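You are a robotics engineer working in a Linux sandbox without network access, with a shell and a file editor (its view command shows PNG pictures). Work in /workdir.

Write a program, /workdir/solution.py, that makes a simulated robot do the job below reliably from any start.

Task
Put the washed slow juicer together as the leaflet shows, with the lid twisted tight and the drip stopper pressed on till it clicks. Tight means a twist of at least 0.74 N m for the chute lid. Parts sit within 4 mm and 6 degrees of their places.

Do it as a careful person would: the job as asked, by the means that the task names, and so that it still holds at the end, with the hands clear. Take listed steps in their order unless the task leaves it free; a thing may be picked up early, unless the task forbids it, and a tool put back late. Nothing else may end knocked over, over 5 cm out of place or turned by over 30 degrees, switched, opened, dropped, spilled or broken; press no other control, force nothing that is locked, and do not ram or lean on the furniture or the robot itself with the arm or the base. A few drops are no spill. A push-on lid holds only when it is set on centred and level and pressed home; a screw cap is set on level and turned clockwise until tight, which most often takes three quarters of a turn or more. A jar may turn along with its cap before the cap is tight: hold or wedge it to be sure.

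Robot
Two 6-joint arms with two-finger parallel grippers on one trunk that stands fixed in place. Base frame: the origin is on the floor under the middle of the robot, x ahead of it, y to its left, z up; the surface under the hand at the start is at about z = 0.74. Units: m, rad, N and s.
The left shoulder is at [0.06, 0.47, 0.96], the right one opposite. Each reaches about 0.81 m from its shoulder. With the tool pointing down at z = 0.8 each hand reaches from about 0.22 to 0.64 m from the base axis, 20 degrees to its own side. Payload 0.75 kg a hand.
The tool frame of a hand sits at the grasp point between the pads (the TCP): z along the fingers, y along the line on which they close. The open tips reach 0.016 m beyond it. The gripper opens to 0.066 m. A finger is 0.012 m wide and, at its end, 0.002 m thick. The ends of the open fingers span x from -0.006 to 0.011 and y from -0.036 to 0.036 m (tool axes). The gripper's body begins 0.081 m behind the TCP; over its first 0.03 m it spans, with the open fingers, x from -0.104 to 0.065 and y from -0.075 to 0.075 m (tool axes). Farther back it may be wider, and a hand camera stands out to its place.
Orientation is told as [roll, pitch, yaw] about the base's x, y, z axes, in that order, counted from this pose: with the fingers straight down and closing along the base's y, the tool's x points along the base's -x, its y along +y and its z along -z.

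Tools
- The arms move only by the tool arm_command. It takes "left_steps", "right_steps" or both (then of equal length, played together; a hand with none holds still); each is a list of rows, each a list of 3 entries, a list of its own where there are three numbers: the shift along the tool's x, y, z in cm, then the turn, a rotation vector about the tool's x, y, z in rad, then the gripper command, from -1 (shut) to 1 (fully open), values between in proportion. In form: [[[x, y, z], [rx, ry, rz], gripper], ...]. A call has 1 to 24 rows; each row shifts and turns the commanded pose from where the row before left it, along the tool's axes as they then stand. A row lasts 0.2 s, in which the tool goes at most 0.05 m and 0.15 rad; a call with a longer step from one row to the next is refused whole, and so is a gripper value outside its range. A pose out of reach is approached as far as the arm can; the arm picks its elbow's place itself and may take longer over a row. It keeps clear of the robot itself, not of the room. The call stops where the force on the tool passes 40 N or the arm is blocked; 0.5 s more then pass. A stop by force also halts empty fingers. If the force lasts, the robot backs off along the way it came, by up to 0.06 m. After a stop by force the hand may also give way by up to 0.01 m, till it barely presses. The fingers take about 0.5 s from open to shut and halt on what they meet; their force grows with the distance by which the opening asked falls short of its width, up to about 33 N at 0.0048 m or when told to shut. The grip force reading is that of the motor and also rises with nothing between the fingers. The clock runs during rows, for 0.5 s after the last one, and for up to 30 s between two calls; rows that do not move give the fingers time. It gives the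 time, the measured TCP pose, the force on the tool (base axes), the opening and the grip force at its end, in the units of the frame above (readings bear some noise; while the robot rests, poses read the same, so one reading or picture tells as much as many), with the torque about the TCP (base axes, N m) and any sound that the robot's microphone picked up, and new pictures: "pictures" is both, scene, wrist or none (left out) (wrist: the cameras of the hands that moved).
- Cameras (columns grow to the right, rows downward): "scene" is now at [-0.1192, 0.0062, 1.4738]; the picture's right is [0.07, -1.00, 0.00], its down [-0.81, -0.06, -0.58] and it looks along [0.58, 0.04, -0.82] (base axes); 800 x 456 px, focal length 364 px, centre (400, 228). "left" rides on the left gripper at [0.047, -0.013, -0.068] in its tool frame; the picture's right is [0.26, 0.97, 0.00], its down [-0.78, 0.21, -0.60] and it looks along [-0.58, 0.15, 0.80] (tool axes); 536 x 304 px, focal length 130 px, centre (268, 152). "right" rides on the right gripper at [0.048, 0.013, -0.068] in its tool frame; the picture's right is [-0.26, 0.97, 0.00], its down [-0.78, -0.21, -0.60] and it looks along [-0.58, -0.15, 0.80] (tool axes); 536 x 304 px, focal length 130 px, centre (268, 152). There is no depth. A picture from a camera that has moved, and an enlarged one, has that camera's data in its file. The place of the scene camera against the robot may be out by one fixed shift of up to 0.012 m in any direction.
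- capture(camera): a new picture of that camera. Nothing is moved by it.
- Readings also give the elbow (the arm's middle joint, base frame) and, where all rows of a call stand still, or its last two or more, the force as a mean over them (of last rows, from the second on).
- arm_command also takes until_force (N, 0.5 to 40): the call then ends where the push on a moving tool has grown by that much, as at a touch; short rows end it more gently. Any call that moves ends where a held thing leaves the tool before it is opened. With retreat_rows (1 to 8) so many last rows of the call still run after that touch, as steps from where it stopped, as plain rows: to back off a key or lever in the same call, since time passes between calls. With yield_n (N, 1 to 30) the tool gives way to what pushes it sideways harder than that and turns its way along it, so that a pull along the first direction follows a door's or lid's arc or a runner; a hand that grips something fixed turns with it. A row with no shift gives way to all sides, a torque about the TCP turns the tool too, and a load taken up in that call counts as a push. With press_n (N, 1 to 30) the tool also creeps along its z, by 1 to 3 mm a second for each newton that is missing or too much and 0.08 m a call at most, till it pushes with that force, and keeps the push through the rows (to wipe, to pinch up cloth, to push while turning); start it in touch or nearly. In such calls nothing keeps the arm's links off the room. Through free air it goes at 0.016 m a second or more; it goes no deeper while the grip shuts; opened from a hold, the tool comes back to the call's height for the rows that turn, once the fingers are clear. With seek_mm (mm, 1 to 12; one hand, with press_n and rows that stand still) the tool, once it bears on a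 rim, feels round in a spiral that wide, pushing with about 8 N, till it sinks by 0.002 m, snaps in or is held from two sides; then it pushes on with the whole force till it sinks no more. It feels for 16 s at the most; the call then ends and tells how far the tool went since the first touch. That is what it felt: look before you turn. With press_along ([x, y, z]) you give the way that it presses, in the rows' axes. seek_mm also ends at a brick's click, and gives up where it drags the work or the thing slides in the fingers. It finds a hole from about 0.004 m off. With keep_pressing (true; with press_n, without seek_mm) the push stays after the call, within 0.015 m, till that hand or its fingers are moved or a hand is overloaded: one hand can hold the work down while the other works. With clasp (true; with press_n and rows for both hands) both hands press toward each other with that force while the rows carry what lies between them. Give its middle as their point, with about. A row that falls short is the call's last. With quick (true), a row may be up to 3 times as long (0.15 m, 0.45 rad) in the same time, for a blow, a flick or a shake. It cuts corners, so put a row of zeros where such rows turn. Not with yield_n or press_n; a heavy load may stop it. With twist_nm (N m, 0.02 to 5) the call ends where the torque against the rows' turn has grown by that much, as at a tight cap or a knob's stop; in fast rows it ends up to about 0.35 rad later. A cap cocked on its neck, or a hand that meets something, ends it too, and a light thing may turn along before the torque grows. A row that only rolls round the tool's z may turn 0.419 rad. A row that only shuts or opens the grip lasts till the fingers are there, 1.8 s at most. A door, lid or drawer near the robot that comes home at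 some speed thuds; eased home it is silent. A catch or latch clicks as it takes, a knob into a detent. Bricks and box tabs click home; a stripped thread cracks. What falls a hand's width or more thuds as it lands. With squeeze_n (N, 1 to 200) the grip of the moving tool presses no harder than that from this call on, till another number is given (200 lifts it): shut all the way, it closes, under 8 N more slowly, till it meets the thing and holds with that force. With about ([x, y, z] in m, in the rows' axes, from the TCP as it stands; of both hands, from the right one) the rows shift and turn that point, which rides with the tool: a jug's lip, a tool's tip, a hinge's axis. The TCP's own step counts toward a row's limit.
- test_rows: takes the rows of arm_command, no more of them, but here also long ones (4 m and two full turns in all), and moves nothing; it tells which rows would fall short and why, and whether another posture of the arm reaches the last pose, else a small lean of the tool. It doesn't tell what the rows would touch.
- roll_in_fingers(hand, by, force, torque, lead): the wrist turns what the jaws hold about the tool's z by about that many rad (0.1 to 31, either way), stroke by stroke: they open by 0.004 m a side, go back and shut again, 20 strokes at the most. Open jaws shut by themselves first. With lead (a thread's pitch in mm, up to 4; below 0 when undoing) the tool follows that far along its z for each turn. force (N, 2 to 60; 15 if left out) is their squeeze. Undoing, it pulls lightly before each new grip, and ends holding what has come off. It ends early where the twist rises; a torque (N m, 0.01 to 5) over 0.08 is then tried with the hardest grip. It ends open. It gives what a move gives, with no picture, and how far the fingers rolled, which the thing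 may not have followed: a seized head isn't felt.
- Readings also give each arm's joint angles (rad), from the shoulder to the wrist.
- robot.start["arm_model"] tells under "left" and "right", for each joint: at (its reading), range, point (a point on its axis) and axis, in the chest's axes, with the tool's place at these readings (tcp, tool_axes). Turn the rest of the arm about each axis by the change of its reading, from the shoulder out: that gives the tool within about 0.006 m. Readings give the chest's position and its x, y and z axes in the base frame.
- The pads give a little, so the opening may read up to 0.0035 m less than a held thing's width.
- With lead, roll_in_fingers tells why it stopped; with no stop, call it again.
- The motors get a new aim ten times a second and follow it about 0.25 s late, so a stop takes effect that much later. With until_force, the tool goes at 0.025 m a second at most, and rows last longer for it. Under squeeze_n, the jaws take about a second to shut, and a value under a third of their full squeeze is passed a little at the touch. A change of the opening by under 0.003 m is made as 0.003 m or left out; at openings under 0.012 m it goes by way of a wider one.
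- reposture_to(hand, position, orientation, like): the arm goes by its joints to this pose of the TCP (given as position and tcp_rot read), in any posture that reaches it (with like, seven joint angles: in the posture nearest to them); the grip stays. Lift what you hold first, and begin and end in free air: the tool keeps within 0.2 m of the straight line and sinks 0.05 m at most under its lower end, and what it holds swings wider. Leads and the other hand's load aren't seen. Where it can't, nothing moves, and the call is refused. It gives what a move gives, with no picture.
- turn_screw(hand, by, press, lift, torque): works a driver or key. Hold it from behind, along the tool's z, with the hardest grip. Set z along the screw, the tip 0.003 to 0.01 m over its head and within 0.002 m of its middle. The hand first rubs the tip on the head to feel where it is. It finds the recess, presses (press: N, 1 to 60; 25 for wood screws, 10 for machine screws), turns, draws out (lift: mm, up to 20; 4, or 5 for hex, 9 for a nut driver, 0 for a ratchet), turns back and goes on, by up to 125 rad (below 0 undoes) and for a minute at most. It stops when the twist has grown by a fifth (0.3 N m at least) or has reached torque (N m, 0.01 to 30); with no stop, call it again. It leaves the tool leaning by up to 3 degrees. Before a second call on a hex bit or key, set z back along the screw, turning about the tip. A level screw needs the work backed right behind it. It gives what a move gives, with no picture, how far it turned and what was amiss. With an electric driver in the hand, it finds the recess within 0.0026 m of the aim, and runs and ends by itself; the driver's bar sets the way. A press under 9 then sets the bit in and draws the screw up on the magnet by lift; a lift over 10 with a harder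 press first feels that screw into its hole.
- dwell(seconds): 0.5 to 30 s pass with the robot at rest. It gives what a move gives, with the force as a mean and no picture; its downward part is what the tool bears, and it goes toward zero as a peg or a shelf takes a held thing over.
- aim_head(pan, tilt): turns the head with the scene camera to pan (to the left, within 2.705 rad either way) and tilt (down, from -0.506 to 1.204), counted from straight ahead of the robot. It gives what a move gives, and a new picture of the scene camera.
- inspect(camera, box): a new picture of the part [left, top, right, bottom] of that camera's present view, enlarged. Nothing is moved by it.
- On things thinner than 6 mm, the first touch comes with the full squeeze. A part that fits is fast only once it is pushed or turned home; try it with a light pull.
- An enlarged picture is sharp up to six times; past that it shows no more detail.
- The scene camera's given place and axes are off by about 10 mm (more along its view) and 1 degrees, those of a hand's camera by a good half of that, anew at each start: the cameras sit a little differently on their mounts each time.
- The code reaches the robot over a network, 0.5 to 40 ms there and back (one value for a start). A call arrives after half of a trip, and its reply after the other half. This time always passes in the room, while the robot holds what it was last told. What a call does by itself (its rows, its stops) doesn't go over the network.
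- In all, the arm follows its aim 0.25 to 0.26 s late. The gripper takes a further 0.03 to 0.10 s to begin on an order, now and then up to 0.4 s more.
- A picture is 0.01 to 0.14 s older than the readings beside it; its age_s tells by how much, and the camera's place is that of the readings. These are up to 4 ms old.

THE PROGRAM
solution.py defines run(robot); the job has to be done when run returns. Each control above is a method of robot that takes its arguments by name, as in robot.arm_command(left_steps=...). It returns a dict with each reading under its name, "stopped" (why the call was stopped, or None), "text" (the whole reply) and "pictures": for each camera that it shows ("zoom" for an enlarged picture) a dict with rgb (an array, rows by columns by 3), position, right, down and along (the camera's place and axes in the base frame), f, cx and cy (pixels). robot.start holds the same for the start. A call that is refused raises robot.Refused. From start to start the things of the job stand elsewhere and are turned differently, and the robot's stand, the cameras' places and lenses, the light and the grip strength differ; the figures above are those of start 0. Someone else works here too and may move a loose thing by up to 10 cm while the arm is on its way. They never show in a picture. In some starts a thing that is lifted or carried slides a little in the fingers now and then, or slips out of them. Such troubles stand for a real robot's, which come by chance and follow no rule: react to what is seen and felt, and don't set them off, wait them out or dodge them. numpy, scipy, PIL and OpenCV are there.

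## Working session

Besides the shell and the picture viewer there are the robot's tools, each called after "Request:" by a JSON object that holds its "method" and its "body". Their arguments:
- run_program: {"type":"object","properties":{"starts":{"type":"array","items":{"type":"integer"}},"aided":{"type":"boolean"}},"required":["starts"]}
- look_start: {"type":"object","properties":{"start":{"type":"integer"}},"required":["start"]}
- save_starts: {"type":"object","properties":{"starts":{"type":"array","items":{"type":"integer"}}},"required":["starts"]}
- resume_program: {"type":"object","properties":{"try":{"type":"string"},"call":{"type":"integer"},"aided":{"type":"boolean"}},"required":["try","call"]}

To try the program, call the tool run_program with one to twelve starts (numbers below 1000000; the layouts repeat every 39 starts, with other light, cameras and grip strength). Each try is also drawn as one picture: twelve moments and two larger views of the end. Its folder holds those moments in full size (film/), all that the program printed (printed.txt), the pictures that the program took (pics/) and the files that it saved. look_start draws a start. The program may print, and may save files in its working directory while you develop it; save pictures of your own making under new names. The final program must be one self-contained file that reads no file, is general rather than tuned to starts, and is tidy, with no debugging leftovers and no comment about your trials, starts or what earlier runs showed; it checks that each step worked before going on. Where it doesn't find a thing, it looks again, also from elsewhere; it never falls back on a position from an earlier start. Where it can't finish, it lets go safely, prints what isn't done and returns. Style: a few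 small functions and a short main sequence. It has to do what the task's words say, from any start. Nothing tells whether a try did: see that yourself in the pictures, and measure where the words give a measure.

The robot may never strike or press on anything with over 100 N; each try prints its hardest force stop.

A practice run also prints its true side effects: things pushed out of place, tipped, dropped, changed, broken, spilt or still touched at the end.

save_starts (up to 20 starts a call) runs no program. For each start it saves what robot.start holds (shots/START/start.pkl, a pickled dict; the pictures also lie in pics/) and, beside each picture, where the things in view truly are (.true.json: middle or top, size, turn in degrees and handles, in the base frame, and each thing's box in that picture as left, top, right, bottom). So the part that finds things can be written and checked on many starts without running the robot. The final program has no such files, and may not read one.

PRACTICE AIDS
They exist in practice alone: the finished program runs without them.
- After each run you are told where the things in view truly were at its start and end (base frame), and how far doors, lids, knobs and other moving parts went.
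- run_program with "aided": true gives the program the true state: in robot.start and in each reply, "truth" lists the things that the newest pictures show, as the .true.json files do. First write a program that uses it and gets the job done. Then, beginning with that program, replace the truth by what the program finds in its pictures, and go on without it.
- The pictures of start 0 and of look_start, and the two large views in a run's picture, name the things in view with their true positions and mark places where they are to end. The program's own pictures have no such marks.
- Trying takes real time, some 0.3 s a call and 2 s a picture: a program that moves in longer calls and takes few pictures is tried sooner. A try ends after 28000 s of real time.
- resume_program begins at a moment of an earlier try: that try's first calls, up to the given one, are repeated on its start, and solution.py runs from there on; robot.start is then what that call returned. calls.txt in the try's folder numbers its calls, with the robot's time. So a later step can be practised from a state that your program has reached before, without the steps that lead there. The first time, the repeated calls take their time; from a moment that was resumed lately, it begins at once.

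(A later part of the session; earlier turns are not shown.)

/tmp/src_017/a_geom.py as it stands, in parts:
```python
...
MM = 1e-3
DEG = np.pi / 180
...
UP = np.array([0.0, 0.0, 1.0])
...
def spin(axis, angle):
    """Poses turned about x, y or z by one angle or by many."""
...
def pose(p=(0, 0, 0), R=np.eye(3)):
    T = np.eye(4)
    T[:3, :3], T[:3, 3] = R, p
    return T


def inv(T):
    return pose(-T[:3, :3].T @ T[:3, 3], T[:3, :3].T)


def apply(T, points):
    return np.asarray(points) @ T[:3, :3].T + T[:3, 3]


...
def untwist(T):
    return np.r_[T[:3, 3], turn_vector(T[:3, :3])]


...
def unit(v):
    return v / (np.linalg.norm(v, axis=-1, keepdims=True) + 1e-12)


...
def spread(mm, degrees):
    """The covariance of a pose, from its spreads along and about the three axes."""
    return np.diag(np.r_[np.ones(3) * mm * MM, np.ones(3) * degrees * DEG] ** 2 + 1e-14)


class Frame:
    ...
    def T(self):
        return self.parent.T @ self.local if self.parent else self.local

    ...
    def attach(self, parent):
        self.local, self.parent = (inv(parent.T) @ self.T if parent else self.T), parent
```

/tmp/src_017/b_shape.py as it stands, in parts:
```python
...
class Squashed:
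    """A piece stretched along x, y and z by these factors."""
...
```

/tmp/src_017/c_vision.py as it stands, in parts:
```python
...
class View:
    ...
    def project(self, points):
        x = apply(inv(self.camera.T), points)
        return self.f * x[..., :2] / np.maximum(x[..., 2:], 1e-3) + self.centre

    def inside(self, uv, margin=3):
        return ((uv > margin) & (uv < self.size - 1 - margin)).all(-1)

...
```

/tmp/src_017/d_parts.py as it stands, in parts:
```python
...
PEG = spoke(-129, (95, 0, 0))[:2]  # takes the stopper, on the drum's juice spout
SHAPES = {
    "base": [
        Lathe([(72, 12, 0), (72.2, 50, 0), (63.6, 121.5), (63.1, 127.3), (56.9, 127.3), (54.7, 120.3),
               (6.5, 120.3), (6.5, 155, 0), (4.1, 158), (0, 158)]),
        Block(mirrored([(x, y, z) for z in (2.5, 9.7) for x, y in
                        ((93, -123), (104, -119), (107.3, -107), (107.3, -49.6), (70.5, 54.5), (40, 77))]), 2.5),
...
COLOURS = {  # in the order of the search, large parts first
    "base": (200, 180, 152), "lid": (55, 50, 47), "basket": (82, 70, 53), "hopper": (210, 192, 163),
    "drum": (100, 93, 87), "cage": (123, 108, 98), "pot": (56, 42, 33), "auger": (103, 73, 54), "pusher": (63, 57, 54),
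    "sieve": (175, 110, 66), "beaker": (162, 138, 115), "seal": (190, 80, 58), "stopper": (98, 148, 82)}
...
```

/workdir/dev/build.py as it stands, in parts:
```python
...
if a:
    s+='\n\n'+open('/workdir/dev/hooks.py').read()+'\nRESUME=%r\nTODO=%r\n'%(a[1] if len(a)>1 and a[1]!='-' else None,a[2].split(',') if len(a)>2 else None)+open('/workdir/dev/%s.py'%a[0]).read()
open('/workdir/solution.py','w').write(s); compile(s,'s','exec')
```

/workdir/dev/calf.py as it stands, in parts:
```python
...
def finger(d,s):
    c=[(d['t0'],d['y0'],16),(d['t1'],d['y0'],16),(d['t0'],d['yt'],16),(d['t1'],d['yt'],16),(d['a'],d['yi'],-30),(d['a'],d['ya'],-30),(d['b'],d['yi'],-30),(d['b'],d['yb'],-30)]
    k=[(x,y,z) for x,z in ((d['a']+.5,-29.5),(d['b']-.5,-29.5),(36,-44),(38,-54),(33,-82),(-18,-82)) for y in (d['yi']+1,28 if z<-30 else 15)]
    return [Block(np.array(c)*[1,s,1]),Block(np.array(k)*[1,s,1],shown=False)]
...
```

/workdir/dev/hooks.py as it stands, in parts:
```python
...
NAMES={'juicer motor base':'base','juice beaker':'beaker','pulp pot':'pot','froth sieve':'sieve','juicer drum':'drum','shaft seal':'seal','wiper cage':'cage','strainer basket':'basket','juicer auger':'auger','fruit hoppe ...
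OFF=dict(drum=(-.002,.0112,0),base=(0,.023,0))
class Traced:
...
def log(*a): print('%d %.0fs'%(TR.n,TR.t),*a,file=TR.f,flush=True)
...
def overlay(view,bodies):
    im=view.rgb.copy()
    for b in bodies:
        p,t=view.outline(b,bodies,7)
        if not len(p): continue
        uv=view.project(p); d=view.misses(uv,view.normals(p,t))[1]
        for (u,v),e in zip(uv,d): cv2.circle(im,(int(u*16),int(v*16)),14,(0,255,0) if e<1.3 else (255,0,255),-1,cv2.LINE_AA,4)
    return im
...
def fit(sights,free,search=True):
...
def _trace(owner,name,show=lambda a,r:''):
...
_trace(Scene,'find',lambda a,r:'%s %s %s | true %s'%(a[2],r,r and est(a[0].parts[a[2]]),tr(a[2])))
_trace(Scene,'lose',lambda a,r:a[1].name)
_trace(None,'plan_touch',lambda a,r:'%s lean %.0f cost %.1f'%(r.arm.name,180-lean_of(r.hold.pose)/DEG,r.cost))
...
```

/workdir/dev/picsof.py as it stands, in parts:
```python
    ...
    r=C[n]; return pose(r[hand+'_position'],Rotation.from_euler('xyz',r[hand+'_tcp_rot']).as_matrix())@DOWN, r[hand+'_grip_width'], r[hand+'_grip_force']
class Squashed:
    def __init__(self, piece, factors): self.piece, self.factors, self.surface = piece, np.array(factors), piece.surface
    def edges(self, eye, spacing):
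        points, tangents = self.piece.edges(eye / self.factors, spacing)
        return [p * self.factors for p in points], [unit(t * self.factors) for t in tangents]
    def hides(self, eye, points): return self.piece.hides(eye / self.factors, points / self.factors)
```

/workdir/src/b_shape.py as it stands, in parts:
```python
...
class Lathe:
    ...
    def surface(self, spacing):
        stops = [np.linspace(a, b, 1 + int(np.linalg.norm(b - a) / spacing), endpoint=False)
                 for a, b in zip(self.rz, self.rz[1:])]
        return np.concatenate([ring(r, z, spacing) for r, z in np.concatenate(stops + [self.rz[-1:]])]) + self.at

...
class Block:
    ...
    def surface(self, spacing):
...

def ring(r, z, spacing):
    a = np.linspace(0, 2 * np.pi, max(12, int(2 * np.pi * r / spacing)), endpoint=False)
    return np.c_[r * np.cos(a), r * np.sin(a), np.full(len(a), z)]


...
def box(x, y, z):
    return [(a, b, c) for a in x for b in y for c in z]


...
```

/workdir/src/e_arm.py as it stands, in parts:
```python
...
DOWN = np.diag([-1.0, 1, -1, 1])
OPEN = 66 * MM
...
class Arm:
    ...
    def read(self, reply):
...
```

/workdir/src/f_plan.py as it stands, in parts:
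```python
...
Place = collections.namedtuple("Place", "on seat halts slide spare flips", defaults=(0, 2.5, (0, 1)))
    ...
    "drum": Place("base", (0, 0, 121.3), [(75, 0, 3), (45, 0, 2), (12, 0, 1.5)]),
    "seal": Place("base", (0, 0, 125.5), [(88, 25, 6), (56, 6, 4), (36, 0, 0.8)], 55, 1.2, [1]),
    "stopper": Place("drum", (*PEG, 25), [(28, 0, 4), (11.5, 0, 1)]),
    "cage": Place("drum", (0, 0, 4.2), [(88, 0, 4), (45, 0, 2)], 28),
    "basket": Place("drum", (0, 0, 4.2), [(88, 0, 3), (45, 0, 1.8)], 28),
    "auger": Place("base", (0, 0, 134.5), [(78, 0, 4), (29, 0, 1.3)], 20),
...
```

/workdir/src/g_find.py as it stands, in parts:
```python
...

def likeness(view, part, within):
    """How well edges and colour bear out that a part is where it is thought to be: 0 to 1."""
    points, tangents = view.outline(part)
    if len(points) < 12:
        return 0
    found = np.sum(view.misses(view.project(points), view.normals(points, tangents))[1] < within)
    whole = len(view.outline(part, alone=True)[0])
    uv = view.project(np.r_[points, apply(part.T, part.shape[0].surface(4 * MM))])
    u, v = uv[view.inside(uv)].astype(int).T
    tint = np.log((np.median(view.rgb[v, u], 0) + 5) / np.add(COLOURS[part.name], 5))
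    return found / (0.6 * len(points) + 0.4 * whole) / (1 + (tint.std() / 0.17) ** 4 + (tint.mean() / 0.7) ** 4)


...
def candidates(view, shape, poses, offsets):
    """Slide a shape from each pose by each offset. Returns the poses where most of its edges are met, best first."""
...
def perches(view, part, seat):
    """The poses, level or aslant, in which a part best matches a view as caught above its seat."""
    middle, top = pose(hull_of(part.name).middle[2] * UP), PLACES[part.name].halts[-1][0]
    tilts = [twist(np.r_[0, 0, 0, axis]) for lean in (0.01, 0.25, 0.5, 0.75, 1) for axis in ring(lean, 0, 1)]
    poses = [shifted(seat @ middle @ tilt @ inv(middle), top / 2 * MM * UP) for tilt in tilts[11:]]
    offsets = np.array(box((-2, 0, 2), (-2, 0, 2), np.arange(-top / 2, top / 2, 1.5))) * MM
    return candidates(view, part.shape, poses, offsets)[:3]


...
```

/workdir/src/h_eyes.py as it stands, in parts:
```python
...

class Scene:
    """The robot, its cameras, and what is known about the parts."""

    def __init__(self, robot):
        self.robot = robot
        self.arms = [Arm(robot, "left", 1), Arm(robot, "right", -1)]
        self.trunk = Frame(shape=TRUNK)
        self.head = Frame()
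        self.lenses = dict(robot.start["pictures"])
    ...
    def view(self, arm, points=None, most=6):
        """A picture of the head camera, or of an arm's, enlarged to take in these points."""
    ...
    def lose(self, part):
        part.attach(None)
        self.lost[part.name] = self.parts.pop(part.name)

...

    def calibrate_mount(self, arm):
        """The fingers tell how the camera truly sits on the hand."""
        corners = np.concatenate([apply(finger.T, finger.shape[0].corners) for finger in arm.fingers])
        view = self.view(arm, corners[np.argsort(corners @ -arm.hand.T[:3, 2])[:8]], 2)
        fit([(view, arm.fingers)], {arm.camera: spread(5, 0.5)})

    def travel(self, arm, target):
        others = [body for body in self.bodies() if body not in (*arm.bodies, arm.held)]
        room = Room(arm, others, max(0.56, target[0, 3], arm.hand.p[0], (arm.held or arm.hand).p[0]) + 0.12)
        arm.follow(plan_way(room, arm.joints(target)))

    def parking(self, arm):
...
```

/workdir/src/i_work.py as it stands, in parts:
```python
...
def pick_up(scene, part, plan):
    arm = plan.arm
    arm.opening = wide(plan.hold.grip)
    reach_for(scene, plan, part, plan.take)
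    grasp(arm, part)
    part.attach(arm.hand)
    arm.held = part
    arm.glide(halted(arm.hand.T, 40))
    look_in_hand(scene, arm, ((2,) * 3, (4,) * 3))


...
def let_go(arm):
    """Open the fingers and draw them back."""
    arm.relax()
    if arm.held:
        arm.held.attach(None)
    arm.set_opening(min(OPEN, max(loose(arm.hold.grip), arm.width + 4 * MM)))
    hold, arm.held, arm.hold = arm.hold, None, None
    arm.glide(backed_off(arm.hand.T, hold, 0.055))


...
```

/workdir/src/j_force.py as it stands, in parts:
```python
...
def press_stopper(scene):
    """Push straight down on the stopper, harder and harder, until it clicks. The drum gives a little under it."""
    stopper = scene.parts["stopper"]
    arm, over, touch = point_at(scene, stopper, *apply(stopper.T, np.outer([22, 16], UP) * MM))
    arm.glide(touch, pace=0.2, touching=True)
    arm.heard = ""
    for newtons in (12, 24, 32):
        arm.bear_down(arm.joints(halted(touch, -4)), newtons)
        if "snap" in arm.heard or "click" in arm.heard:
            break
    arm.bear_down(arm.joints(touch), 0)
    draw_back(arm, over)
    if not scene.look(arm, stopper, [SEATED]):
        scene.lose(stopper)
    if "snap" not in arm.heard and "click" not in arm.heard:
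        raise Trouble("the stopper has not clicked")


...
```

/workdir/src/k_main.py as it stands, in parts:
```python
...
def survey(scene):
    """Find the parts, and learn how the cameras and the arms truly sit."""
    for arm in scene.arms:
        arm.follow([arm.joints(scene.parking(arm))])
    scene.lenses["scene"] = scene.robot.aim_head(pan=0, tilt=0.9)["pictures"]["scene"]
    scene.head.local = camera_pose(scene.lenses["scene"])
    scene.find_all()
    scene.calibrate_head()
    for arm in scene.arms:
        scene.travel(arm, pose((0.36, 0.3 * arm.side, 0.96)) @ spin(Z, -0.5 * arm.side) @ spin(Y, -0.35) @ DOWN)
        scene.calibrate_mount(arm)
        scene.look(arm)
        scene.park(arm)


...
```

View /workdir/view/a.png

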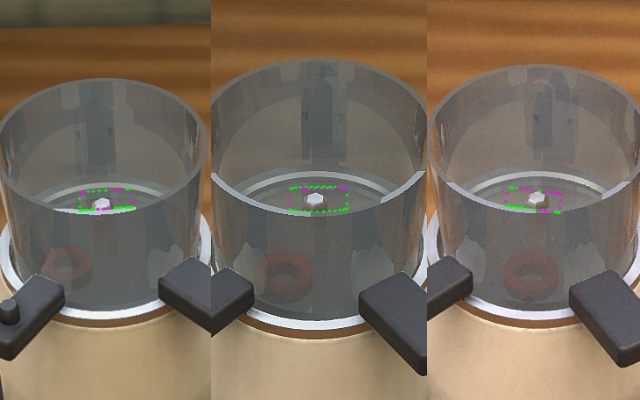

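```bash
cd /workdir; python3 - <<'E'
import re
def sub(f,a,b):
    s=open('src/'+f).read(); assert s.count(a)==1,(f,a,s.count(a)); open('src/'+f,'w').write(s.replace(a,b))
sub('b_shape.py','def ring(r, z, spacing):','''class Squashed:
    """A hollow rubber piece as it looks between fingers that close along a direction."""

    def __init__(self, piece, across):
        self.piece, self.surface = piece, piece.surface
        self.stretch = 1.04 * np.eye(3) - 0.1 * np.outer(across, across)
        self.back = np.linalg.inv(self.stretch)

    def edges(self, eye, spacing):
        points, tangents = self.piece.edges(eye @ self.back, spacing)
        return [p @ self.stretch for p in points], [unit(t @ self.stretch) for t in tangents]

    def hides(self, eye, points):
        return self.piece.hides(eye @ self.back, points @ self.back)


def ring(r, z, spacing):''')
sub('f_plan.py','''    "seal": Place("base", (0, 0, 125.5), [(88, 25, 6), (56, 6, 4), (36, 0, 0.8)], 55, 1.2, [1]),
    "stopper": Place("drum", (*PEG, 25), [(28, 0, 4), (11.5, 0, 1)]),
''','''    "stopper": Place("drum", (*PEG, 25), [(28, 0, 4), (11.5, 0, 1)]),
    "seal": Place("base", (0, 0, 125.5), [(88, 25, 6), (56, 6, 4), (36, 0, 0.8)], 55, 1.2, [1]),
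''')
sub('g_find.py','''    uv = view.project(np.r_[points, apply(part.T, part.shape[0].surface(4 * MM))])
    u, v = uv[view.inside(uv)].astype(int).T
    tint = np.log((np.median(view.rgb[v, u], 0) + 5) / np.add(COLOURS[part.name], 5))
''','''    tint = np.median(tints(view, part.name, np.r_[points, apply(part.T, part.shape[0].surface(4 * MM))]), 0)
''')
sub('g_find.py','def likeness(view, part, within):','''def tints(view, name, points):
    """How the colours seen at these points differ from a part's own, as logarithms."""
    uv = view.project(points)
    u, v = uv[view.inside(uv)].astype(int).T
    return np.log((view.rgb[v, u] + 5.0) / np.add(COLOURS[name], 5))


def likeness(view, part, within):''')
sub('g_find.py','''    return candidates(view, part.shape, poses, offsets)[:3]
''','''    skin = part.shape[0].surface(4 * MM)
    return [T for T in candidates(view, part.shape, poses, offsets)
            if np.sum(tints(view, part.name, apply(T, skin)).std(1) < 0.25) > 0.2 * len(skin)][:3]
''')
sub('h_eyes.py','''        view = self.view(arm, corners[np.argsort(corners @ -arm.hand.T[:3, 2])[:8]], 2)
        fit([(view, arm.fingers)], {arm.camera: spread(5, 0.5)})
''','''        view = self.view(arm, corners[np.argsort(corners @ -arm.hand.T[:3, 2])[:8]], 2)
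        given, fits = arm.camera.local, []
        for along in np.arange(-32, 33, 8) * MM:
            arm.camera.local = given @ pose(along * UP)
            shares = fit([(view, arm.fingers)], {arm.camera: spread(6, 0.5)})[0]
            fits.append((sum(shares.values()) - 5 * abs(along), arm.camera.local))
        arm.camera.local = max(fits, key=lambda entry: entry[0])[1]
''')
sub('h_eyes.py','''        part.attach(None)
        self.lost''','''        release(part)
        self.lost''')
sub('h_eyes.py','''class Scene:''','''def release(part):
    part.attach(None)
    part.shape = SHAPES[part.name]


class Scene:''')
sub('i_work.py','''        arm.held.attach(None)
''','''        release(arm.held)
''')
sub('i_work.py','''    arm.held = part
''','''    arm.held = part
    if part.name == "seal":
        part.shape = [Squashed(piece, part.local[Y, :3]) for piece in part.shape]
''')
sub('j_force.py','(12, 24, 32)','(12, 17, 22, 28, 34)')
E
sed -i 's/base=(0,.023,0)/base=(0,.024,0)/' dev/hooks.py
python3 - <<'E'
s=open('/workdir/dev/hooks.py').read()
s=s.replace("_trace(Scene,'lose'","""_mount=Scene.calibrate_mount
def _m(self,arm):
    global QUIET
    QUIET=True; g=arm.camera.local; _mount(self,arm); QUIET=False; log('mount',arm.name,untwist(inv(g)@arm.camera.local)/([MM]*3+[DEG]*3))
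Scene.calibrate_mount=_m
_trace(Scene,'lose'""")
open('/workdir/dev/hooks.py','w').write(s)
E
cat dev/fake.py | head -70; cat dev/plantest.py
```

```text
# runs solution.py against a kinematic stand-in (no pictures) to catch plain errors
import sys,pickle,json,types,os; sys.path.insert(0,'/workdir/dev'); import util, numpy as np
from scipy.spatial.transform import Rotation as Rot
os.makedirs('/tmp/fake'+sys.argv[1],exist_ok=True); os.chdir('/tmp/fake'+sys.argv[1])
G={}; exec(compile(open('/workdir/solution.py').read(),'solution.py','exec'),G)
class Robot:
    Refused=ValueError
    def __init__(s,st):
        s.start=pickle.load(open(f'/workdir/shots/{st}/start.pkl','rb')); s.start['truth']=json.load(open(f'/workdir/shots/{st}/pics/000_scene.true.json'))['things']
        s.r={k:v for k,v in s.start.items() if k not in('pictures',)}; s.start['text']='';s.r.update(text='',stopped=None); s.w=0; s.A={}; s.cmd={}
    def arm_command(s,**k):
        for h in('left','right'):
            if h+'_steps' in k:
                A=s.A.setdefault(h,G['Arm'](s,h,1 if h=='left' else -1)); p,R=s.cmd.get(h) or util.pose(s.r,h); assert len(k[h+'_steps'])<=24
                for d,v,g in k[h+'_steps']:
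                    assert np.linalg.norm(d)<=5 and np.linalg.norm(v)<=.15,(d,v)
                    p=p+R@np.array(d)/100; R=R@util.rv2R(v); s.r['time']+=.2
                    aim=A.joints(G['pose'](p,R)); A.q=A.q.clip(aim-G['SLACK'],aim+G['SLACK'])
                s.cmd[h]=p,R; T=A.links(A.q)[2]; p,R=T[:3,3],T[:3,:3]
                s.r[h+'_position']=p; s.r[h+'_tcp_rot']=Rot.from_matrix(R@util.D).as_euler('xyz'); s.r[h+'_grip_width']=max((g+1)*.033,s.w if g==-1 else 0)
        s.r['time']+=.5
        s.r['text']='heard: snap'
        s.r['stopped']=None
        if 'twist_nm' in k:
            s.tw=getattr(s,'tw',0)+1; s.r['stopped']='twist' if s.tw>2 else None
        if s.r['stopped']: s.cmd={}
        return dict(s.r)
    def aim_head(s,**k): return dict(s.r,pictures=s.start['pictures'])
    def inspect(s,camera,box): return dict(s.r,pictures={'zoom':s.start['pictures'][camera]})
for st in sys.argv[1:]:
    rb=Robot(st)
    G['fit']=G['_fit']=lambda sights,free,search=True:(G['collections'].defaultdict(lambda:1.,{0:1.}),np.eye(6*len(free))*1e-6)
    G['View'].find_edges=lambda s:None
    G['shows']=lambda s,p:True; G['has_gone']=lambda v,p:False
    def fa(scene):
        for n in G['SHAPES']: scene.parts[n]=G['Frame'](G['true_pose'](n),shape=G['SHAPES'][n],name=n)
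    G['Scene'].find_all=fa
    g=G.setdefault('_grasp',G['grasp'])
    def grasp(arm,part): rb.w=arm.hold.grip.width/1e3; g(arm,part)
    G['grasp']=grasp
    G['run'](rb); print(st,'time',round(rb.r['time']),'calls',G['TR'].n,[l.strip() for l in open('log.txt') if 'TROUBLE' in l])
from lib import *
import json,types
NAMES={'juicer motor base':'base','juice beaker':'beaker','pulp pot':'pot','froth sieve':'sieve','juicer drum':'drum','shaft seal':'seal','wiper cage':'cage','strainer basket':'basket','juicer auger':'auger','fruit hopper':'hopper','fruit pusher':'pusher','drip stopper':'stopper','chute lid':'lid'}
OFF=dict(drum=(-.002,.0112,0),base=(0,.023,0))
def world(things):
    return {NAMES[t['name']]:Frame(pose(np.r_[t['centre'][:2],.74])@spin(Z,t['yaw']*DEG)@pose(OFF.get(NAMES[t['name']],(0,0,0))),shape=SHAPES[NAMES[t['name']]],name=NAMES[t['name']]) for t in things if t['name'] in NAMES}
if __name__=='__main__':
  for s in map(int,sys.argv[1:]):
    st=pickle.load(open(f'/workdir/shots/{s}/start.pkl','rb')); W=world(json.load(open(f'/workdir/shots/{s}/pics/000_scene.true.json'))['things'])
    robot=types.SimpleNamespace(start=st); arms=[Arm(robot,n,k) for n,k in (('left',1),('right',-1))]; out=[]; t0=time.time()
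    for n,pl in PLACES.items():
        goal=W[pl.on].T@pose(np.array(pl.seat)*MM)
        rooms=[Room(a,[b for k,b in W.items() if k!=n]+[Frame(shape=TRUNK)],max(W[n].p[0]+.11,W['base'].p[0]+.14)) for a in arms]
        p=plan_move(rooms,n,W[n].T,goal,pl)
        out.append(n[:4]+':'+('NONE' if not p else '%s%.0f%s%s,%.0f%s'%(p.arm.name[0],180-lean_of(p.hold.pose)/DEG,'f'*int(p.hold.pose[2,0]>0),'p'*(p.hold.grip.radius>0),p.cost,(',d%.0f'%(p.drop) if p.drop else ''))))
        W[n].local=goal
        if n in('stopper','lid'):
            try:
                p=plan_touch(rooms,FINGERTIPS,W[n].p+.018*UP) if n=='stopper' else plan_touch(rooms,CHUTE_FOOT,W[n].p,STROKE)
                out.append('[%s%.0f%s,%.0f]'%(p.arm.name[0],180-lean_of(p.hold.pose)/DEG,'f'*int(p.hold.pose[2,0]>0),p.cost))
            except Trouble: out.append('[NONE]')
    print(s,' '.join(out),'%.0fs'%(time.time()-t0),flush=True)
```

```bash
cd /workdir; python3 - <<'E'
def sub(f,a,b):
    s=open('src/'+f).read(); assert s.count(a)==1,(f,a,s.count(a)); open('src/'+f,'w').write(s.replace(a,b))
sub('h_eyes.py','''    def calibrate_mount(self, arm):
        """The fingers tell how the camera truly sits on the hand."""
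        corners = np.concatenate([apply(finger.T, finger.shape[0].corners) for finger in arm.fingers])
        view = self.view(arm, corners[np.argsort(corners @ -arm.hand.T[:3, 2])[:8]], 2)
        given''','''    def view_fingers(self, arm):
        return self.view(arm, apply(arm.hand.T, box((0, 0.009), (-OPEN / 2, OPEN / 2), (0.016,))), 2)

    def calibrate_mount(self, arm, views):
        """The fingers tell how the camera truly sits on the hand."""
        given''')
sub('h_eyes.py','''fit([(view, arm.fingers)], {arm.camera: spread(6, 0.5)})[0]''','''fit([(view, arm.fingers) for view in views], {arm.camera: spread(6, 0.5)})[0]''')
sub('k_main.py','''        scene.travel(arm, pose((0.36, 0.3 * arm.side, 0.96)) @ spin(Z, -0.5 * arm.side) @ spin(Y, -0.35) @ DOWN)
        scene.calibrate_mount(arm)
''','''        parked = scene.view_fingers(arm)
        scene.travel(arm, pose((0.36, 0.3 * arm.side, 0.96)) @ spin(Z, -0.5 * arm.side) @ spin(Y, -0.35) @ DOWN)
        scene.calibrate_mount(arm, [parked, scene.view_fingers(arm)])
''')
s=open('/workdir/dev/hooks.py').read()
s=s.replace("def _m(self,arm):","def _m(self,arm,views):").replace("_mount(self,arm);","_mount(self,arm,views); cv2.imwrite('mount_%s.jpg'%arm.name,np.hstack([overlay(v,arm.fingers) for v in views])[...,::-1]);")
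open('/workdir/dev/hooks.py','w').write(s)
E
export OMP_NUM_THREADS=1 OPENBLAS_NUM_THREADS=1; python3 dev/build.py main_log - drum,stopper,seal; (timeout 500 python3 dev/fake.py 3 &  timeout 500 python3 dev/fake.py 16; wait)
```

```text
s])[...,::-1]); QUIET=False; log('mount',arm.name,untwist(inv(g)@arm.camera.local)/([MM]*3+[DEG]*3))
                                                                                                           ~~~~~~~^^^^^^^^^^^^^^^
  File "solution.py", line 1626, in overlay
    uv=view.project(p); d=view.misses(uv,view.normals(p,t))[1]
                          ~~~~~~~~~~~^^^^^^^^^^^^^^^^^^^^^^
  File "solution.py", line 324, in misses
    hit = self.found[self.first[k] + self.nearest[k, pixel[..., 1], pixel[..., 0]]]
          ^^^^^^^^^^
AttributeError: 'View' object has no attribute 'found'

16 time 9 calls 19 []
s])[...,::-1]); QUIET=False; log('mount',arm.name,untwist(inv(g)@arm.camera.local)/([MM]*3+[DEG]*3))
                                                                                                           ~~~~~~~^^^^^^^^^^^^^^^
  File "solution.py", line 1626, in overlay
    uv=view.project(p); d=view.misses(uv,view.normals(p,t))[1]
                          ~~~~~~~~~~~^^^^^^^^^^^^^^^^^^^^^^
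  File "solution.py", line 324, in misses
    hit = self.found[self.first[k] + self.nearest[k, pixel[..., 1], pixel[..., 0]]]
          ^^^^^^^^^^
AttributeError: 'View' object has no attribute 'found'

3 time 9 calls 19 []
```

```bash
cd /workdir; sed -i "s/    G\['View'\].find_edges=lambda s:None/    G['View'].find_edges=lambda s:None; G['overlay']=lambda v,b:v.rgb/" dev/fake.py; export OMP_NUM_THREADS=1 OPENBLAS_NUM_THREADS=1; (timeout 500 python3 dev/fake.py 3 &  timeout 500 python3 dev/fake.py 16; wait)
```

```text
The juicer is put together.
16 time 105 calls 145 []
The juicer is put together.
3 time 102 calls 149 []
```

Request:
{"method": "run_program", "body": {"starts": [16,19,11,1,4,9,10,6,12,14], "aided": true}}

```text
start 16: the program ran to its end; ended at 238 s after 193 calls; force stops 0; side effects: none; picture: runs/019_start16/film.png
truly, at the start (base frame, m): juicer motor base middle [0.571, 0.019, 0.831], turned -85.0 degrees; juice beaker middle [0.433, -0.261, 0.782], turned -104.0 degrees; pulp pot middle [0.343, -0.37, 0.782], turned 83.0 degrees; froth sieve middle [0.385, -0.175, 0.753], turned -102.0 degrees; juicer drum middle [0.597, 0.271, 0.78], turned -73.0 degrees; shaft seal middle [0.398, -0.048, 0.745], turned 179.0 degrees; wiper cage middle [0.555, 0.481, 0.773], turned -105.0 degrees; strainer basket middle [0.404, 0.421, 0.774], turned 164.0 degrees; juicer auger middle [0.608, -0.454, 0.778], turned -50.0 degrees; fruit hopper middle [0.479, -0.405, 0.763], turned -91.0 degrees; fruit pusher middle [0.338, -0.288, 0.786], turned 116.0 degrees; drip stopper middle [0.397, 0.091, 0.749], turned 59.0 degrees; chute lid middle [0.614, -0.252, 0.777], turned -112.0 degrees
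truly, at the end (base frame, m): juicer motor base middle [0.571, 0.019, 0.831], turned -85.0 degrees; juice beaker middle [0.433, -0.261, 0.782], turned -104.0 degrees; pulp pot middle [0.343, -0.37, 0.782], turned 83.0 degrees; froth sieve middle [0.385, -0.175, 0.753], turned -102.0 degrees; juicer drum middle [0.587, 0.019, 0.9], turned -85.0 degrees; shaft seal middle [0.59, 0.025, 0.893], turned -157.0 degrees; wiper cage middle [0.555, 0.481, 0.773], turned -105.0 degrees; strainer basket middle [0.404, 0.421, 0.774], turned 164.0 degrees; juicer auger middle [0.608, -0.454, 0.778], turned -50.0 degrees; fruit hopper middle [0.479, -0.405, 0.763], turned -91.0 degrees; fruit pusher middle [0.338, -0.288, 0.786], turned 116.0 degrees; drip stopper middle [0.517, 0.073, 0.895], turned 71.0 degrees; chute lid middle [0.614, -0.252, 0.777], turned -112.0 degrees
The juicer is put together.

start 19: the program ran to its end; ended at 218 s after 184 calls; force stops 0; side effects: none; picture: runs/019_start19/film.png
truly, at the start (base frame, m): juicer motor base middle [0.563, 0.016, 0.831], turned -85.0 degrees; juice beaker middle [0.502, -0.198, 0.782], turned -110.0 degrees; pulp pot middle [0.385, -0.17, 0.782], turned 142.0 degrees; froth sieve middle [0.344, -0.367, 0.753], turned 52.0 degrees; juicer drum middle [0.595, 0.251, 0.78], turned -94.0 degrees; shaft seal middle [0.364, 0.209, 0.745], turned 91.0 degrees; wiper cage middle [0.531, 0.45, 0.773], turned 121.0 degrees; strainer basket middle [0.373, 0.438, 0.774], turned 131.0 degrees; juicer auger middle [0.646, -0.372, 0.778], turned -133.0 degrees; fruit hopper middle [0.487, -0.402, 0.763], turned 97.0 degrees; fruit pusher middle [0.402, -0.26, 0.786], turned -66.0 degrees; drip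 stopper middle [0.4, 0.092, 0.749], turned -129.0 degrees; chute lid middle [0.698, -0.219, 0.777], turned -71.0 degrees
truly, at the end (base frame, m): juicer motor base middle [0.563, 0.016, 0.831], turned -85.0 degrees; juice beaker middle [0.502, -0.198, 0.782], turned -110.0 degrees; pulp pot middle [0.385, -0.17, 0.782], turned 142.0 degrees; froth sieve middle [0.344, -0.367, 0.753], turned 52.0 degrees; juicer drum middle [0.577, 0.016, 0.9], turned -84.0 degrees; shaft seal middle [0.586, 0.018, 0.895], turned -105.0 degrees; wiper cage middle [0.531, 0.45, 0.773], turned 121.0 degrees; strainer basket middle [0.373, 0.438, 0.774], turned 131.0 degrees; juicer auger middle [0.646, -0.372, 0.778], turned -133.0 degrees; fruit hopper middle [0.487, -0.402, 0.763], turned 97.0 degrees; fruit pusher middle [0.402, -0.26, 0.786], turned -66.0 degrees; drip stopper middle [0.506, 0.07, 0.895], turned -118.0 degrees; chute lid middle [0.698, -0.219, 0.777], turned -71.0 degrees
The juicer is put together.

start 11: the program ran to its end; ended at 377 s after 252 calls; force stops 0; side effects: none; picture: runs/019_start11/film.png
truly, at the start (base frame, m): juicer motor base middle [0.503, -0.003, 0.831], turned -89.0 degrees; juice beaker middle [0.4, -0.237, 0.782], turned 94.0 degrees; pulp pot middle [0.313, -0.315, 0.782], turned -65.0 degrees; froth sieve middle [0.283, -0.063, 0.753], turned -66.0 degrees; juicer drum middle [0.481, 0.234, 0.78], turned 95.0 degrees; shaft seal middle [0.205, 0.231, 0.745], turned 170.0 degrees; wiper cage middle [0.442, 0.435, 0.773], turned 29.0 degrees; strainer basket middle [0.298, 0.175, 0.774], turned 6.0 degrees; juicer auger middle [0.663, -0.417, 0.778], turned -177.0 degrees; fruit hopper middle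 [0.396, -0.517, 0.763], turned -178.0 degrees; fruit pusher middle [0.279, -0.425, 0.786], turned 86.0 degrees; drip stopper middle [0.208, 0.144, 0.749], turned -129.0 degrees; chute lid middle [0.573, -0.248, 0.777], turned 102.0 degrees; lid middle [0.835, -0.315, 0.847], turned -95.0 degrees; lid middle [0.835, -0.425, 0.832], turned -78.0 degrees
truly, at the end (base frame, m): juicer motor base middle [0.503, -0.003, 0.831], turned -89.0 degrees; juice beaker middle [0.4, -0.237, 0.782], turned 94.0 degrees; pulp pot middle [0.313, -0.315, 0.782], turned -65.0 degrees; froth sieve middle [0.283, -0.063, 0.753], turned -66.0 degrees; juicer drum middle [0.518, -0.005, 0.9], turned -89.0 degrees; shaft seal middle [0.527, -0.002, 0.871], turned -80.0 degrees; wiper cage middle [0.442, 0.435, 0.773], turned 29.0 degrees; strainer basket middle [0.298, 0.175, 0.774], turned 6.0 degrees; juicer auger middle [0.663, -0.417, 0.778], turned -177.0 degrees; fruit hopper middle [0.396, -0.517, 0.763], turned -178.0 degrees; fruit pusher middle [0.279, -0.425, 0.786], turned 86.0 degrees; drip stopper middle [0.452, 0.055, 0.895], turned 0.0 degrees; chute lid middle [0.573, -0.248, 0.777], turned 102.0 degrees
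The juicer is put together.

start 1: the program ran to its end; ended at 274 s after 215 calls; force stops 0; side effects: none; picture: runs/019_start1/film.png
truly, at the start (base frame, m): juicer motor base middle [0.482, -0.029, 0.831], turned -91.0 degrees; juice beaker middle [0.273, -0.187, 0.782], turned -79.0 degrees; pulp pot middle [0.242, -0.422, 0.782], turned -19.0 degrees; froth sieve middle [0.38, -0.241, 0.753], turned -28.0 degrees; juicer drum middle [0.495, 0.232, 0.78], turned -87.0 degrees; shaft seal middle [0.292, 0.245, 0.745], turned -19.0 degrees; wiper cage middle [0.495, 0.437, 0.773], turned 143.0 degrees; strainer basket middle [0.312, 0.344, 0.774], turned 179.0 degrees; juicer auger middle [0.547, -0.489, 0.778], turned -145.0 degrees; fruit hopper middle [0.384, -0.526, 0.763], turned -167.0 degrees; fruit pusher middle [0.269, -0.339, 0.786], turned 10.0 degrees; drip stopper middle [0.275, 0.143, 0.749], turned -127.0 degrees; chute lid middle [0.662, -0.238, 0.777], turned -78.0 degrees
truly, at the end (base frame, m): juicer motor base middle [0.482, -0.029, 0.831], turned -91.0 degrees; juice beaker middle [0.273, -0.187, 0.782], turned -79.0 degrees; pulp pot middle [0.242, -0.422, 0.782], turned -19.0 degrees; froth sieve middle [0.38, -0.241, 0.753], turned -28.0 degrees; juicer drum middle [0.497, -0.031, 0.9], turned -91.0 degrees; shaft seal middle [0.507, -0.029, 0.871], turned 166.0 degrees; wiper cage middle [0.495, 0.437, 0.773], turned 143.0 degrees; strainer basket middle [0.312, 0.344, 0.774], turned 179.0 degrees; juicer auger middle [0.547, -0.489, 0.778], turned -145.0 degrees; fruit hopper middle [0.384, -0.526, 0.763], turned -167.0 degrees; fruit pusher middle [0.269, -0.339, 0.786], turned 10.0 degrees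; drip stopper middle [0.434, 0.031, 0.895], turned -60.0 degrees; chute lid middle [0.662, -0.238, 0.777], turned -78.0 degrees
The juicer is put together.

start 4: the program ran to its end; ended at 525 s after 295 calls; force stops 0; side effects: none; picture: runs/019_start4/film.png
truly, at the start (base frame, m): juicer motor base middle [0.554, 0.061, 0.831], turned -88.0 degrees; juice beaker middle [0.429, -0.133, 0.782], turned -97.0 degrees; pulp pot middle [0.346, -0.368, 0.782], turned 139.0 degrees; froth sieve middle [0.378, 0.156, 0.753], turned 85.0 degrees; juicer drum middle [0.616, 0.315, 0.78], turned -88.0 degrees; shaft seal middle [0.375, 0.235, 0.745], turned 119.0 degrees; wiper cage middle [0.55, 0.51, 0.773], turned -87.0 degrees; strainer basket middle [0.393, 0.343, 0.774], turned 80.0 degrees; juicer auger middle [0.736, -0.261, 0.778], turned -142.0 degrees; fruit hopper middle [0.522, -0.357, 0.763], turned -68.0 degrees; fruit pusher middle [0.409, -0.219, 0.786], turned -36.0 degrees; drip stopper middle [0.419, 0.439, 0.749], turned -126.0 degrees; chute lid middle [0.582, -0.161, 0.777], turned -98.0 degrees
truly, at the end (base frame, m): juicer motor base middle [0.554, 0.062, 0.831], turned -88.0 degrees; juice beaker middle [0.366, -0.027, 0.769], turned 105.0 degrees; pulp pot middle [0.339, -0.396, 0.782], turned 129.0 degrees; froth sieve middle [0.378, 0.156, 0.753], turned 85.0 degrees; juicer drum middle [0.399, -0.313, 0.78], turned -104.0 degrees; shaft seal middle [0.375, 0.235, 0.745], turned 119.0 degrees; wiper cage middle [0.55, 0.51, 0.773], turned -87.0 degrees; strainer basket middle [0.393, 0.343, 0.774], turned 80.0 degrees; juicer auger middle [0.736, -0.261, 0.778], turned -142.0 degrees; fruit hopper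 middle [0.521, -0.352, 0.77], turned -72.0 degrees; fruit pusher middle [0.508, -0.211, 0.762], turned 105.0 degrees; drip stopper middle [0.419, 0.439, 0.749], turned -126.0 degrees; chute lid middle [0.582, -0.161, 0.777], turned -98.0 degrees
Stopped: the drum is not seen in the fingers; the fingers missed the drum. Not done: drum, stopper, seal, cage, basket, auger, lid, hopper, pusher.

start 9: the program ran to its end; ended at 236 s after 191 calls; force stops 0; side effects: none; picture: runs/019_start9/film.png
truly, at the start (base frame, m): juicer motor base middle [0.507, 0.006, 0.831], turned -95.0 degrees; juice beaker middle [0.411, -0.159, 0.782], turned -92.0 degrees; pulp pot middle [0.353, -0.33, 0.782], turned -73.0 degrees; froth sieve middle [0.309, -0.132, 0.753], turned -130.0 degrees; juicer drum middle [0.455, 0.236, 0.78], turned -82.0 degrees; shaft seal middle [0.308, 0.125, 0.745], turned -105.0 degrees; wiper cage middle [0.578, 0.507, 0.773], turned 56.0 degrees; strainer basket middle [0.378, 0.483, 0.774], turned -7.0 degrees; juicer auger middle [0.635, -0.416, 0.778], turned -80.0 degrees; fruit hopper middle [0.503, -0.504, 0.763], turned -51.0 degrees; fruit pusher middle [0.376, -0.232, 0.786], turned -1.0 degrees; drip stopper middle [0.275, 0.323, 0.749], turned 0.0 degrees; chute lid middle [0.576, -0.252, 0.777], turned 157.0 degrees
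truly, at the end (base frame, m): juicer motor base middle [0.507, 0.006, 0.831], turned -95.0 degrees; juice beaker middle [0.411, -0.159, 0.782], turned -92.0 degrees; pulp pot middle [0.353, -0.33, 0.782], turned -73.0 degrees; froth sieve middle [0.309, -0.132, 0.753], turned -130.0 degrees; juicer drum middle [0.521, 0.002, 0.9], turned -94.0 degrees; shaft seal middle [0.531, 0.004, 0.892], turned 120.0 degrees; wiper cage middle [0.578, 0.507, 0.773], turned 56.0 degrees; strainer basket middle [0.378, 0.483, 0.774], turned -7.0 degrees; juicer auger middle [0.635, -0.416, 0.778], turned -80.0 degrees; fruit hopper middle [0.503, -0.504, 0.763], turned -51.0 degrees; fruit pusher middle [0.376, -0.232, 0.786], turned -1.0 degrees; drip stopper middle [0.462, 0.068, 0.895], turned -107.0 degrees; chute lid middle [0.576, -0.252, 0.777], turned 157.0 degrees
The juicer is put together.

start 10: the program ran to its end; ended at 213 s after 175 calls; force stops 0; side effects: none; picture: runs/019_start10/film.png
truly, at the start (base frame, m): juicer motor base middle [0.521, 0.011, 0.831], turned -99.0 degrees; juice beaker middle [0.418, -0.174, 0.782], turned 54.0 degrees; pulp pot middle [0.296, -0.112, 0.782], turned 136.0 degrees; froth sieve middle [0.265, -0.325, 0.753], turned -7.0 degrees; juicer drum middle [0.523, 0.263, 0.78], turned -90.0 degrees; shaft seal middle [0.267, 0.169, 0.745], turned -42.0 degrees; wiper cage middle [0.528, 0.496, 0.773], turned 17.0 degrees; strainer basket middle [0.342, 0.353, 0.774], turned 40.0 degrees; juicer auger middle [0.642, -0.406, 0.778], turned 38.0 degrees; fruit hopper middle [0.389, -0.329, 0.763], turned 71.0 degrees; fruit pusher middle [0.502, -0.329, 0.786], turned 87.0 degrees; drip stopper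 middle [0.362, 0.195, 0.749], turned -20.0 degrees; chute lid middle [0.669, -0.243, 0.777], turned -120.0 degrees
truly, at the end (base frame, m): juicer motor base middle [0.521, 0.011, 0.831], turned -99.0 degrees; juice beaker middle [0.418, -0.174, 0.782], turned 54.0 degrees; pulp pot middle [0.296, -0.112, 0.782], turned 136.0 degrees; froth sieve middle [0.265, -0.325, 0.753], turned -7.0 degrees; juicer drum middle [0.534, 0.008, 0.9], turned -99.0 degrees; shaft seal middle [0.545, 0.007, 0.871], turned -179.0 degrees; wiper cage middle [0.528, 0.496, 0.773], turned 17.0 degrees; strainer basket middle [0.342, 0.353, 0.774], turned 40.0 degrees; juicer auger middle [0.642, -0.406, 0.778], turned 38.0 degrees; fruit hopper middle [0.389, -0.329, 0.763], turned 71.0 degrees; fruit pusher middle [0.502, -0.329, 0.786], turned 87.0 degrees; drip stopper middle [0.481, 0.078, 0.895], turned -11.0 degrees; chute lid middle [0.669, -0.243, 0.777], turned -120.0 degrees
The juicer is put together.

start 6: the program ran to its end; ended at 249 s after 200 calls; force stops 0; side effects: none; picture: runs/019_start6/film.png
truly, at the start (base frame, m): juicer motor base middle [0.493, -0.04, 0.831], turned -90.0 degrees; juice beaker middle [0.301, -0.123, 0.782], turned -64.0 degrees; pulp pot middle [0.557, -0.406, 0.782], turned -178.0 degrees; froth sieve middle [0.278, -0.256, 0.753], turned -156.0 degrees; juicer drum middle [0.483, 0.169, 0.78], turned -92.0 degrees; shaft seal middle [0.317, 0.15, 0.745], turned -6.0 degrees; wiper cage middle [0.495, 0.414, 0.773], turned -1.0 degrees; strainer basket middle [0.267, 0.322, 0.774], turned -172.0 degrees; juicer auger middle [0.528, -0.502, 0.778], turned 100.0 degrees; fruit hopper middle [0.293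, -0.434, 0.763], turned -87.0 degrees; fruit pusher middle [0.375, -0.303, 0.786], turned -16.0 degrees; drip stopper middle [0.263, 0.134, 0.749], turned -25.0 degrees; chute lid middle [0.511, -0.25, 0.777], turned -92.0 degrees
truly, at the end (base frame, m): juicer motor base middle [0.493, -0.04, 0.831], turned -90.0 degrees; juice beaker middle [0.301, -0.123, 0.782], turned -64.0 degrees; pulp pot middle [0.557, -0.406, 0.782], turned -178.0 degrees; froth sieve middle [0.278, -0.256, 0.753], turned -156.0 degrees; juicer drum middle [0.507, -0.041, 0.9], turned -91.0 degrees; shaft seal middle [0.518, -0.04, 0.871], turned -16.0 degrees; wiper cage middle [0.495, 0.414, 0.773], turned -1.0 degrees; strainer basket middle [0.267, 0.322, 0.774], turned -172.0 degrees; juicer auger middle [0.528, -0.502, 0.778], turned 100.0 degrees; fruit hopper middle [0.293, -0.434, 0.763], turned -87.0 degrees; fruit pusher middle [0.375, -0.303, 0.786], turned -16.0 degrees; drip stopper middle [0.444, 0.021, 0.895], turned 40.0 degrees; chute lid middle [0.511, -0.25, 0.777], turned -92.0 degrees
The juicer is put together.

start 12: the program ran to its end; ended at 306 s after 228 calls; force stops 0; side effects: none; picture: runs/019_start12/film.png
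truly, at the start (base frame, m): juicer motor base middle [0.464, -0.049, 0.831], turned -90.0 degrees; juice beaker middle [0.261, -0.141, 0.782], turned -118.0 degrees; pulp pot middle [0.331, -0.267, 0.782], turned -156.0 degrees; froth sieve middle [0.238, -0.27, 0.753], turned 166.0 degrees; juicer drum middle [0.485, 0.182, 0.78], turned -92.0 degrees; shaft seal middle [0.289, 0.137, 0.745], turned -178.0 degrees; wiper cage middle [0.544, 0.399, 0.773], turned -35.0 degrees; strainer basket middle [0.302, 0.378, 0.774], turned -143.0 degrees; juicer auger middle [0.517, -0.438, 0.778], turned -99.0 degrees; fruit hopper middle [0.276, -0.443, 0.763], turned 164.0 degrees; fruit pusher middle [0.439, -0.325, 0.786], turned -137.0 degrees; drip stopper middle [0.251, 0.016, 0.749], turned 118.0 degrees; chute lid middle [0.679, -0.261, 0.777], turned -148.0 degrees
truly, at the end (base frame, m): juicer motor base middle [0.464, -0.049, 0.831], turned -90.0 degrees; juice beaker middle [0.261, -0.141, 0.782], turned -118.0 degrees; pulp pot middle [0.331, -0.267, 0.782], turned -156.0 degrees; froth sieve middle [0.238, -0.27, 0.753], turned 166.0 degrees; juicer drum middle [0.479, -0.051, 0.9], turned -89.0 degrees; shaft seal middle [0.489, -0.049, 0.871], turned -157.0 degrees; wiper cage middle [0.544, 0.399, 0.773], turned -35.0 degrees; strainer basket middle [0.302, 0.378, 0.774], turned -143.0 degrees; juicer auger middle [0.517, -0.438, 0.778], turned -99.0 degrees; fruit hopper middle [0.276, -0.443, 0.763], turned 164.0 degrees; fruit pusher middle [0.439, -0.325, 0.786], turned -137.0 degrees; drip stopper middle [0.414, 0.009, 0.895], turned 155.0 degrees; chute lid middle [0.679, -0.261, 0.777], turned -148.0 degrees
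The juicer is put together.

start 14: the program ran to its end; ended at 503 s after 282 calls; force stops 1, the hardest at 40 N; side effects: none; picture: runs/019_start14/film.png
truly, at the start (base frame, m): juicer motor base middle [0.471, -0.014, 0.831], turned -98.0 degrees; juice beaker middle [0.414, -0.23, 0.782], turned -104.0 degrees; pulp pot middle [0.403, -0.343, 0.782], turned -155.0 degrees; froth sieve middle [0.304, -0.225, 0.753], turned -113.0 degrees; juicer drum middle [0.55, 0.231, 0.78], turned -88.0 degrees; shaft seal middle [0.276, -0.11, 0.745], turned 179.0 degrees; wiper cage middle [0.474, 0.419, 0.773], turned 101.0 degrees; strainer basket middle [0.312, 0.42, 0.774], turned -74.0 degrees; juicer auger middle [0.64, -0.4, 0.778], turned 121.0 degrees; fruit hopper middle [0.421, -0.516, 0.763], turned 49.0 degrees; fruit pusher middle [0.233, -0.319, 0.786], turned -152.0 degrees; drip stopper middle [0.249, -0.027, 0.749], turned 145.0 degrees; chute lid middle [0.565, -0.233, 0.777], turned -85.0 degrees
truly, at the end (base frame, m): juicer motor base middle [0.39, -0.109, 0.831], turned -112.0 degrees; juice beaker middle [0.413, -0.234, 0.782], turned -103.0 degrees; pulp pot middle [0.403, -0.343, 0.782], turned -155.0 degrees; froth sieve middle [0.304, -0.225, 0.753], turned -113.0 degrees; juicer drum middle [0.403, -0.117, 0.9], turned -111.0 degrees; shaft seal middle [0.415, -0.113, 0.895], turned -10.0 degrees; wiper cage middle [0.474, 0.419, 0.773], turned 101.0 degrees; strainer basket middle [0.312, 0.42, 0.774], turned -74.0 degrees; juicer auger middle [0.64, -0.4, 0.778], turned 121.0 degrees; fruit hopper middle [0.421, -0.516, 0.763], turned 49.0 degrees; fruit pusher middle [0.233, -0.319, 0.786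], turned -152.0 degrees; drip stopper middle [0.365, -0.036, 0.895], turned 168.0 degrees; chute lid middle [0.565, -0.233, 0.777], turned -85.0 degrees
Stopped: the right arm was stopped: stopped in row 20 (right hand): the force on the tool passed its limit at 40 N (the readings are from after the stop); the commanded pose is now the measured one; the seal is not where it was; no grasp takes the seal to its place. Not done: seal, cage, basket, auger, lid, hopper, pusher.
```

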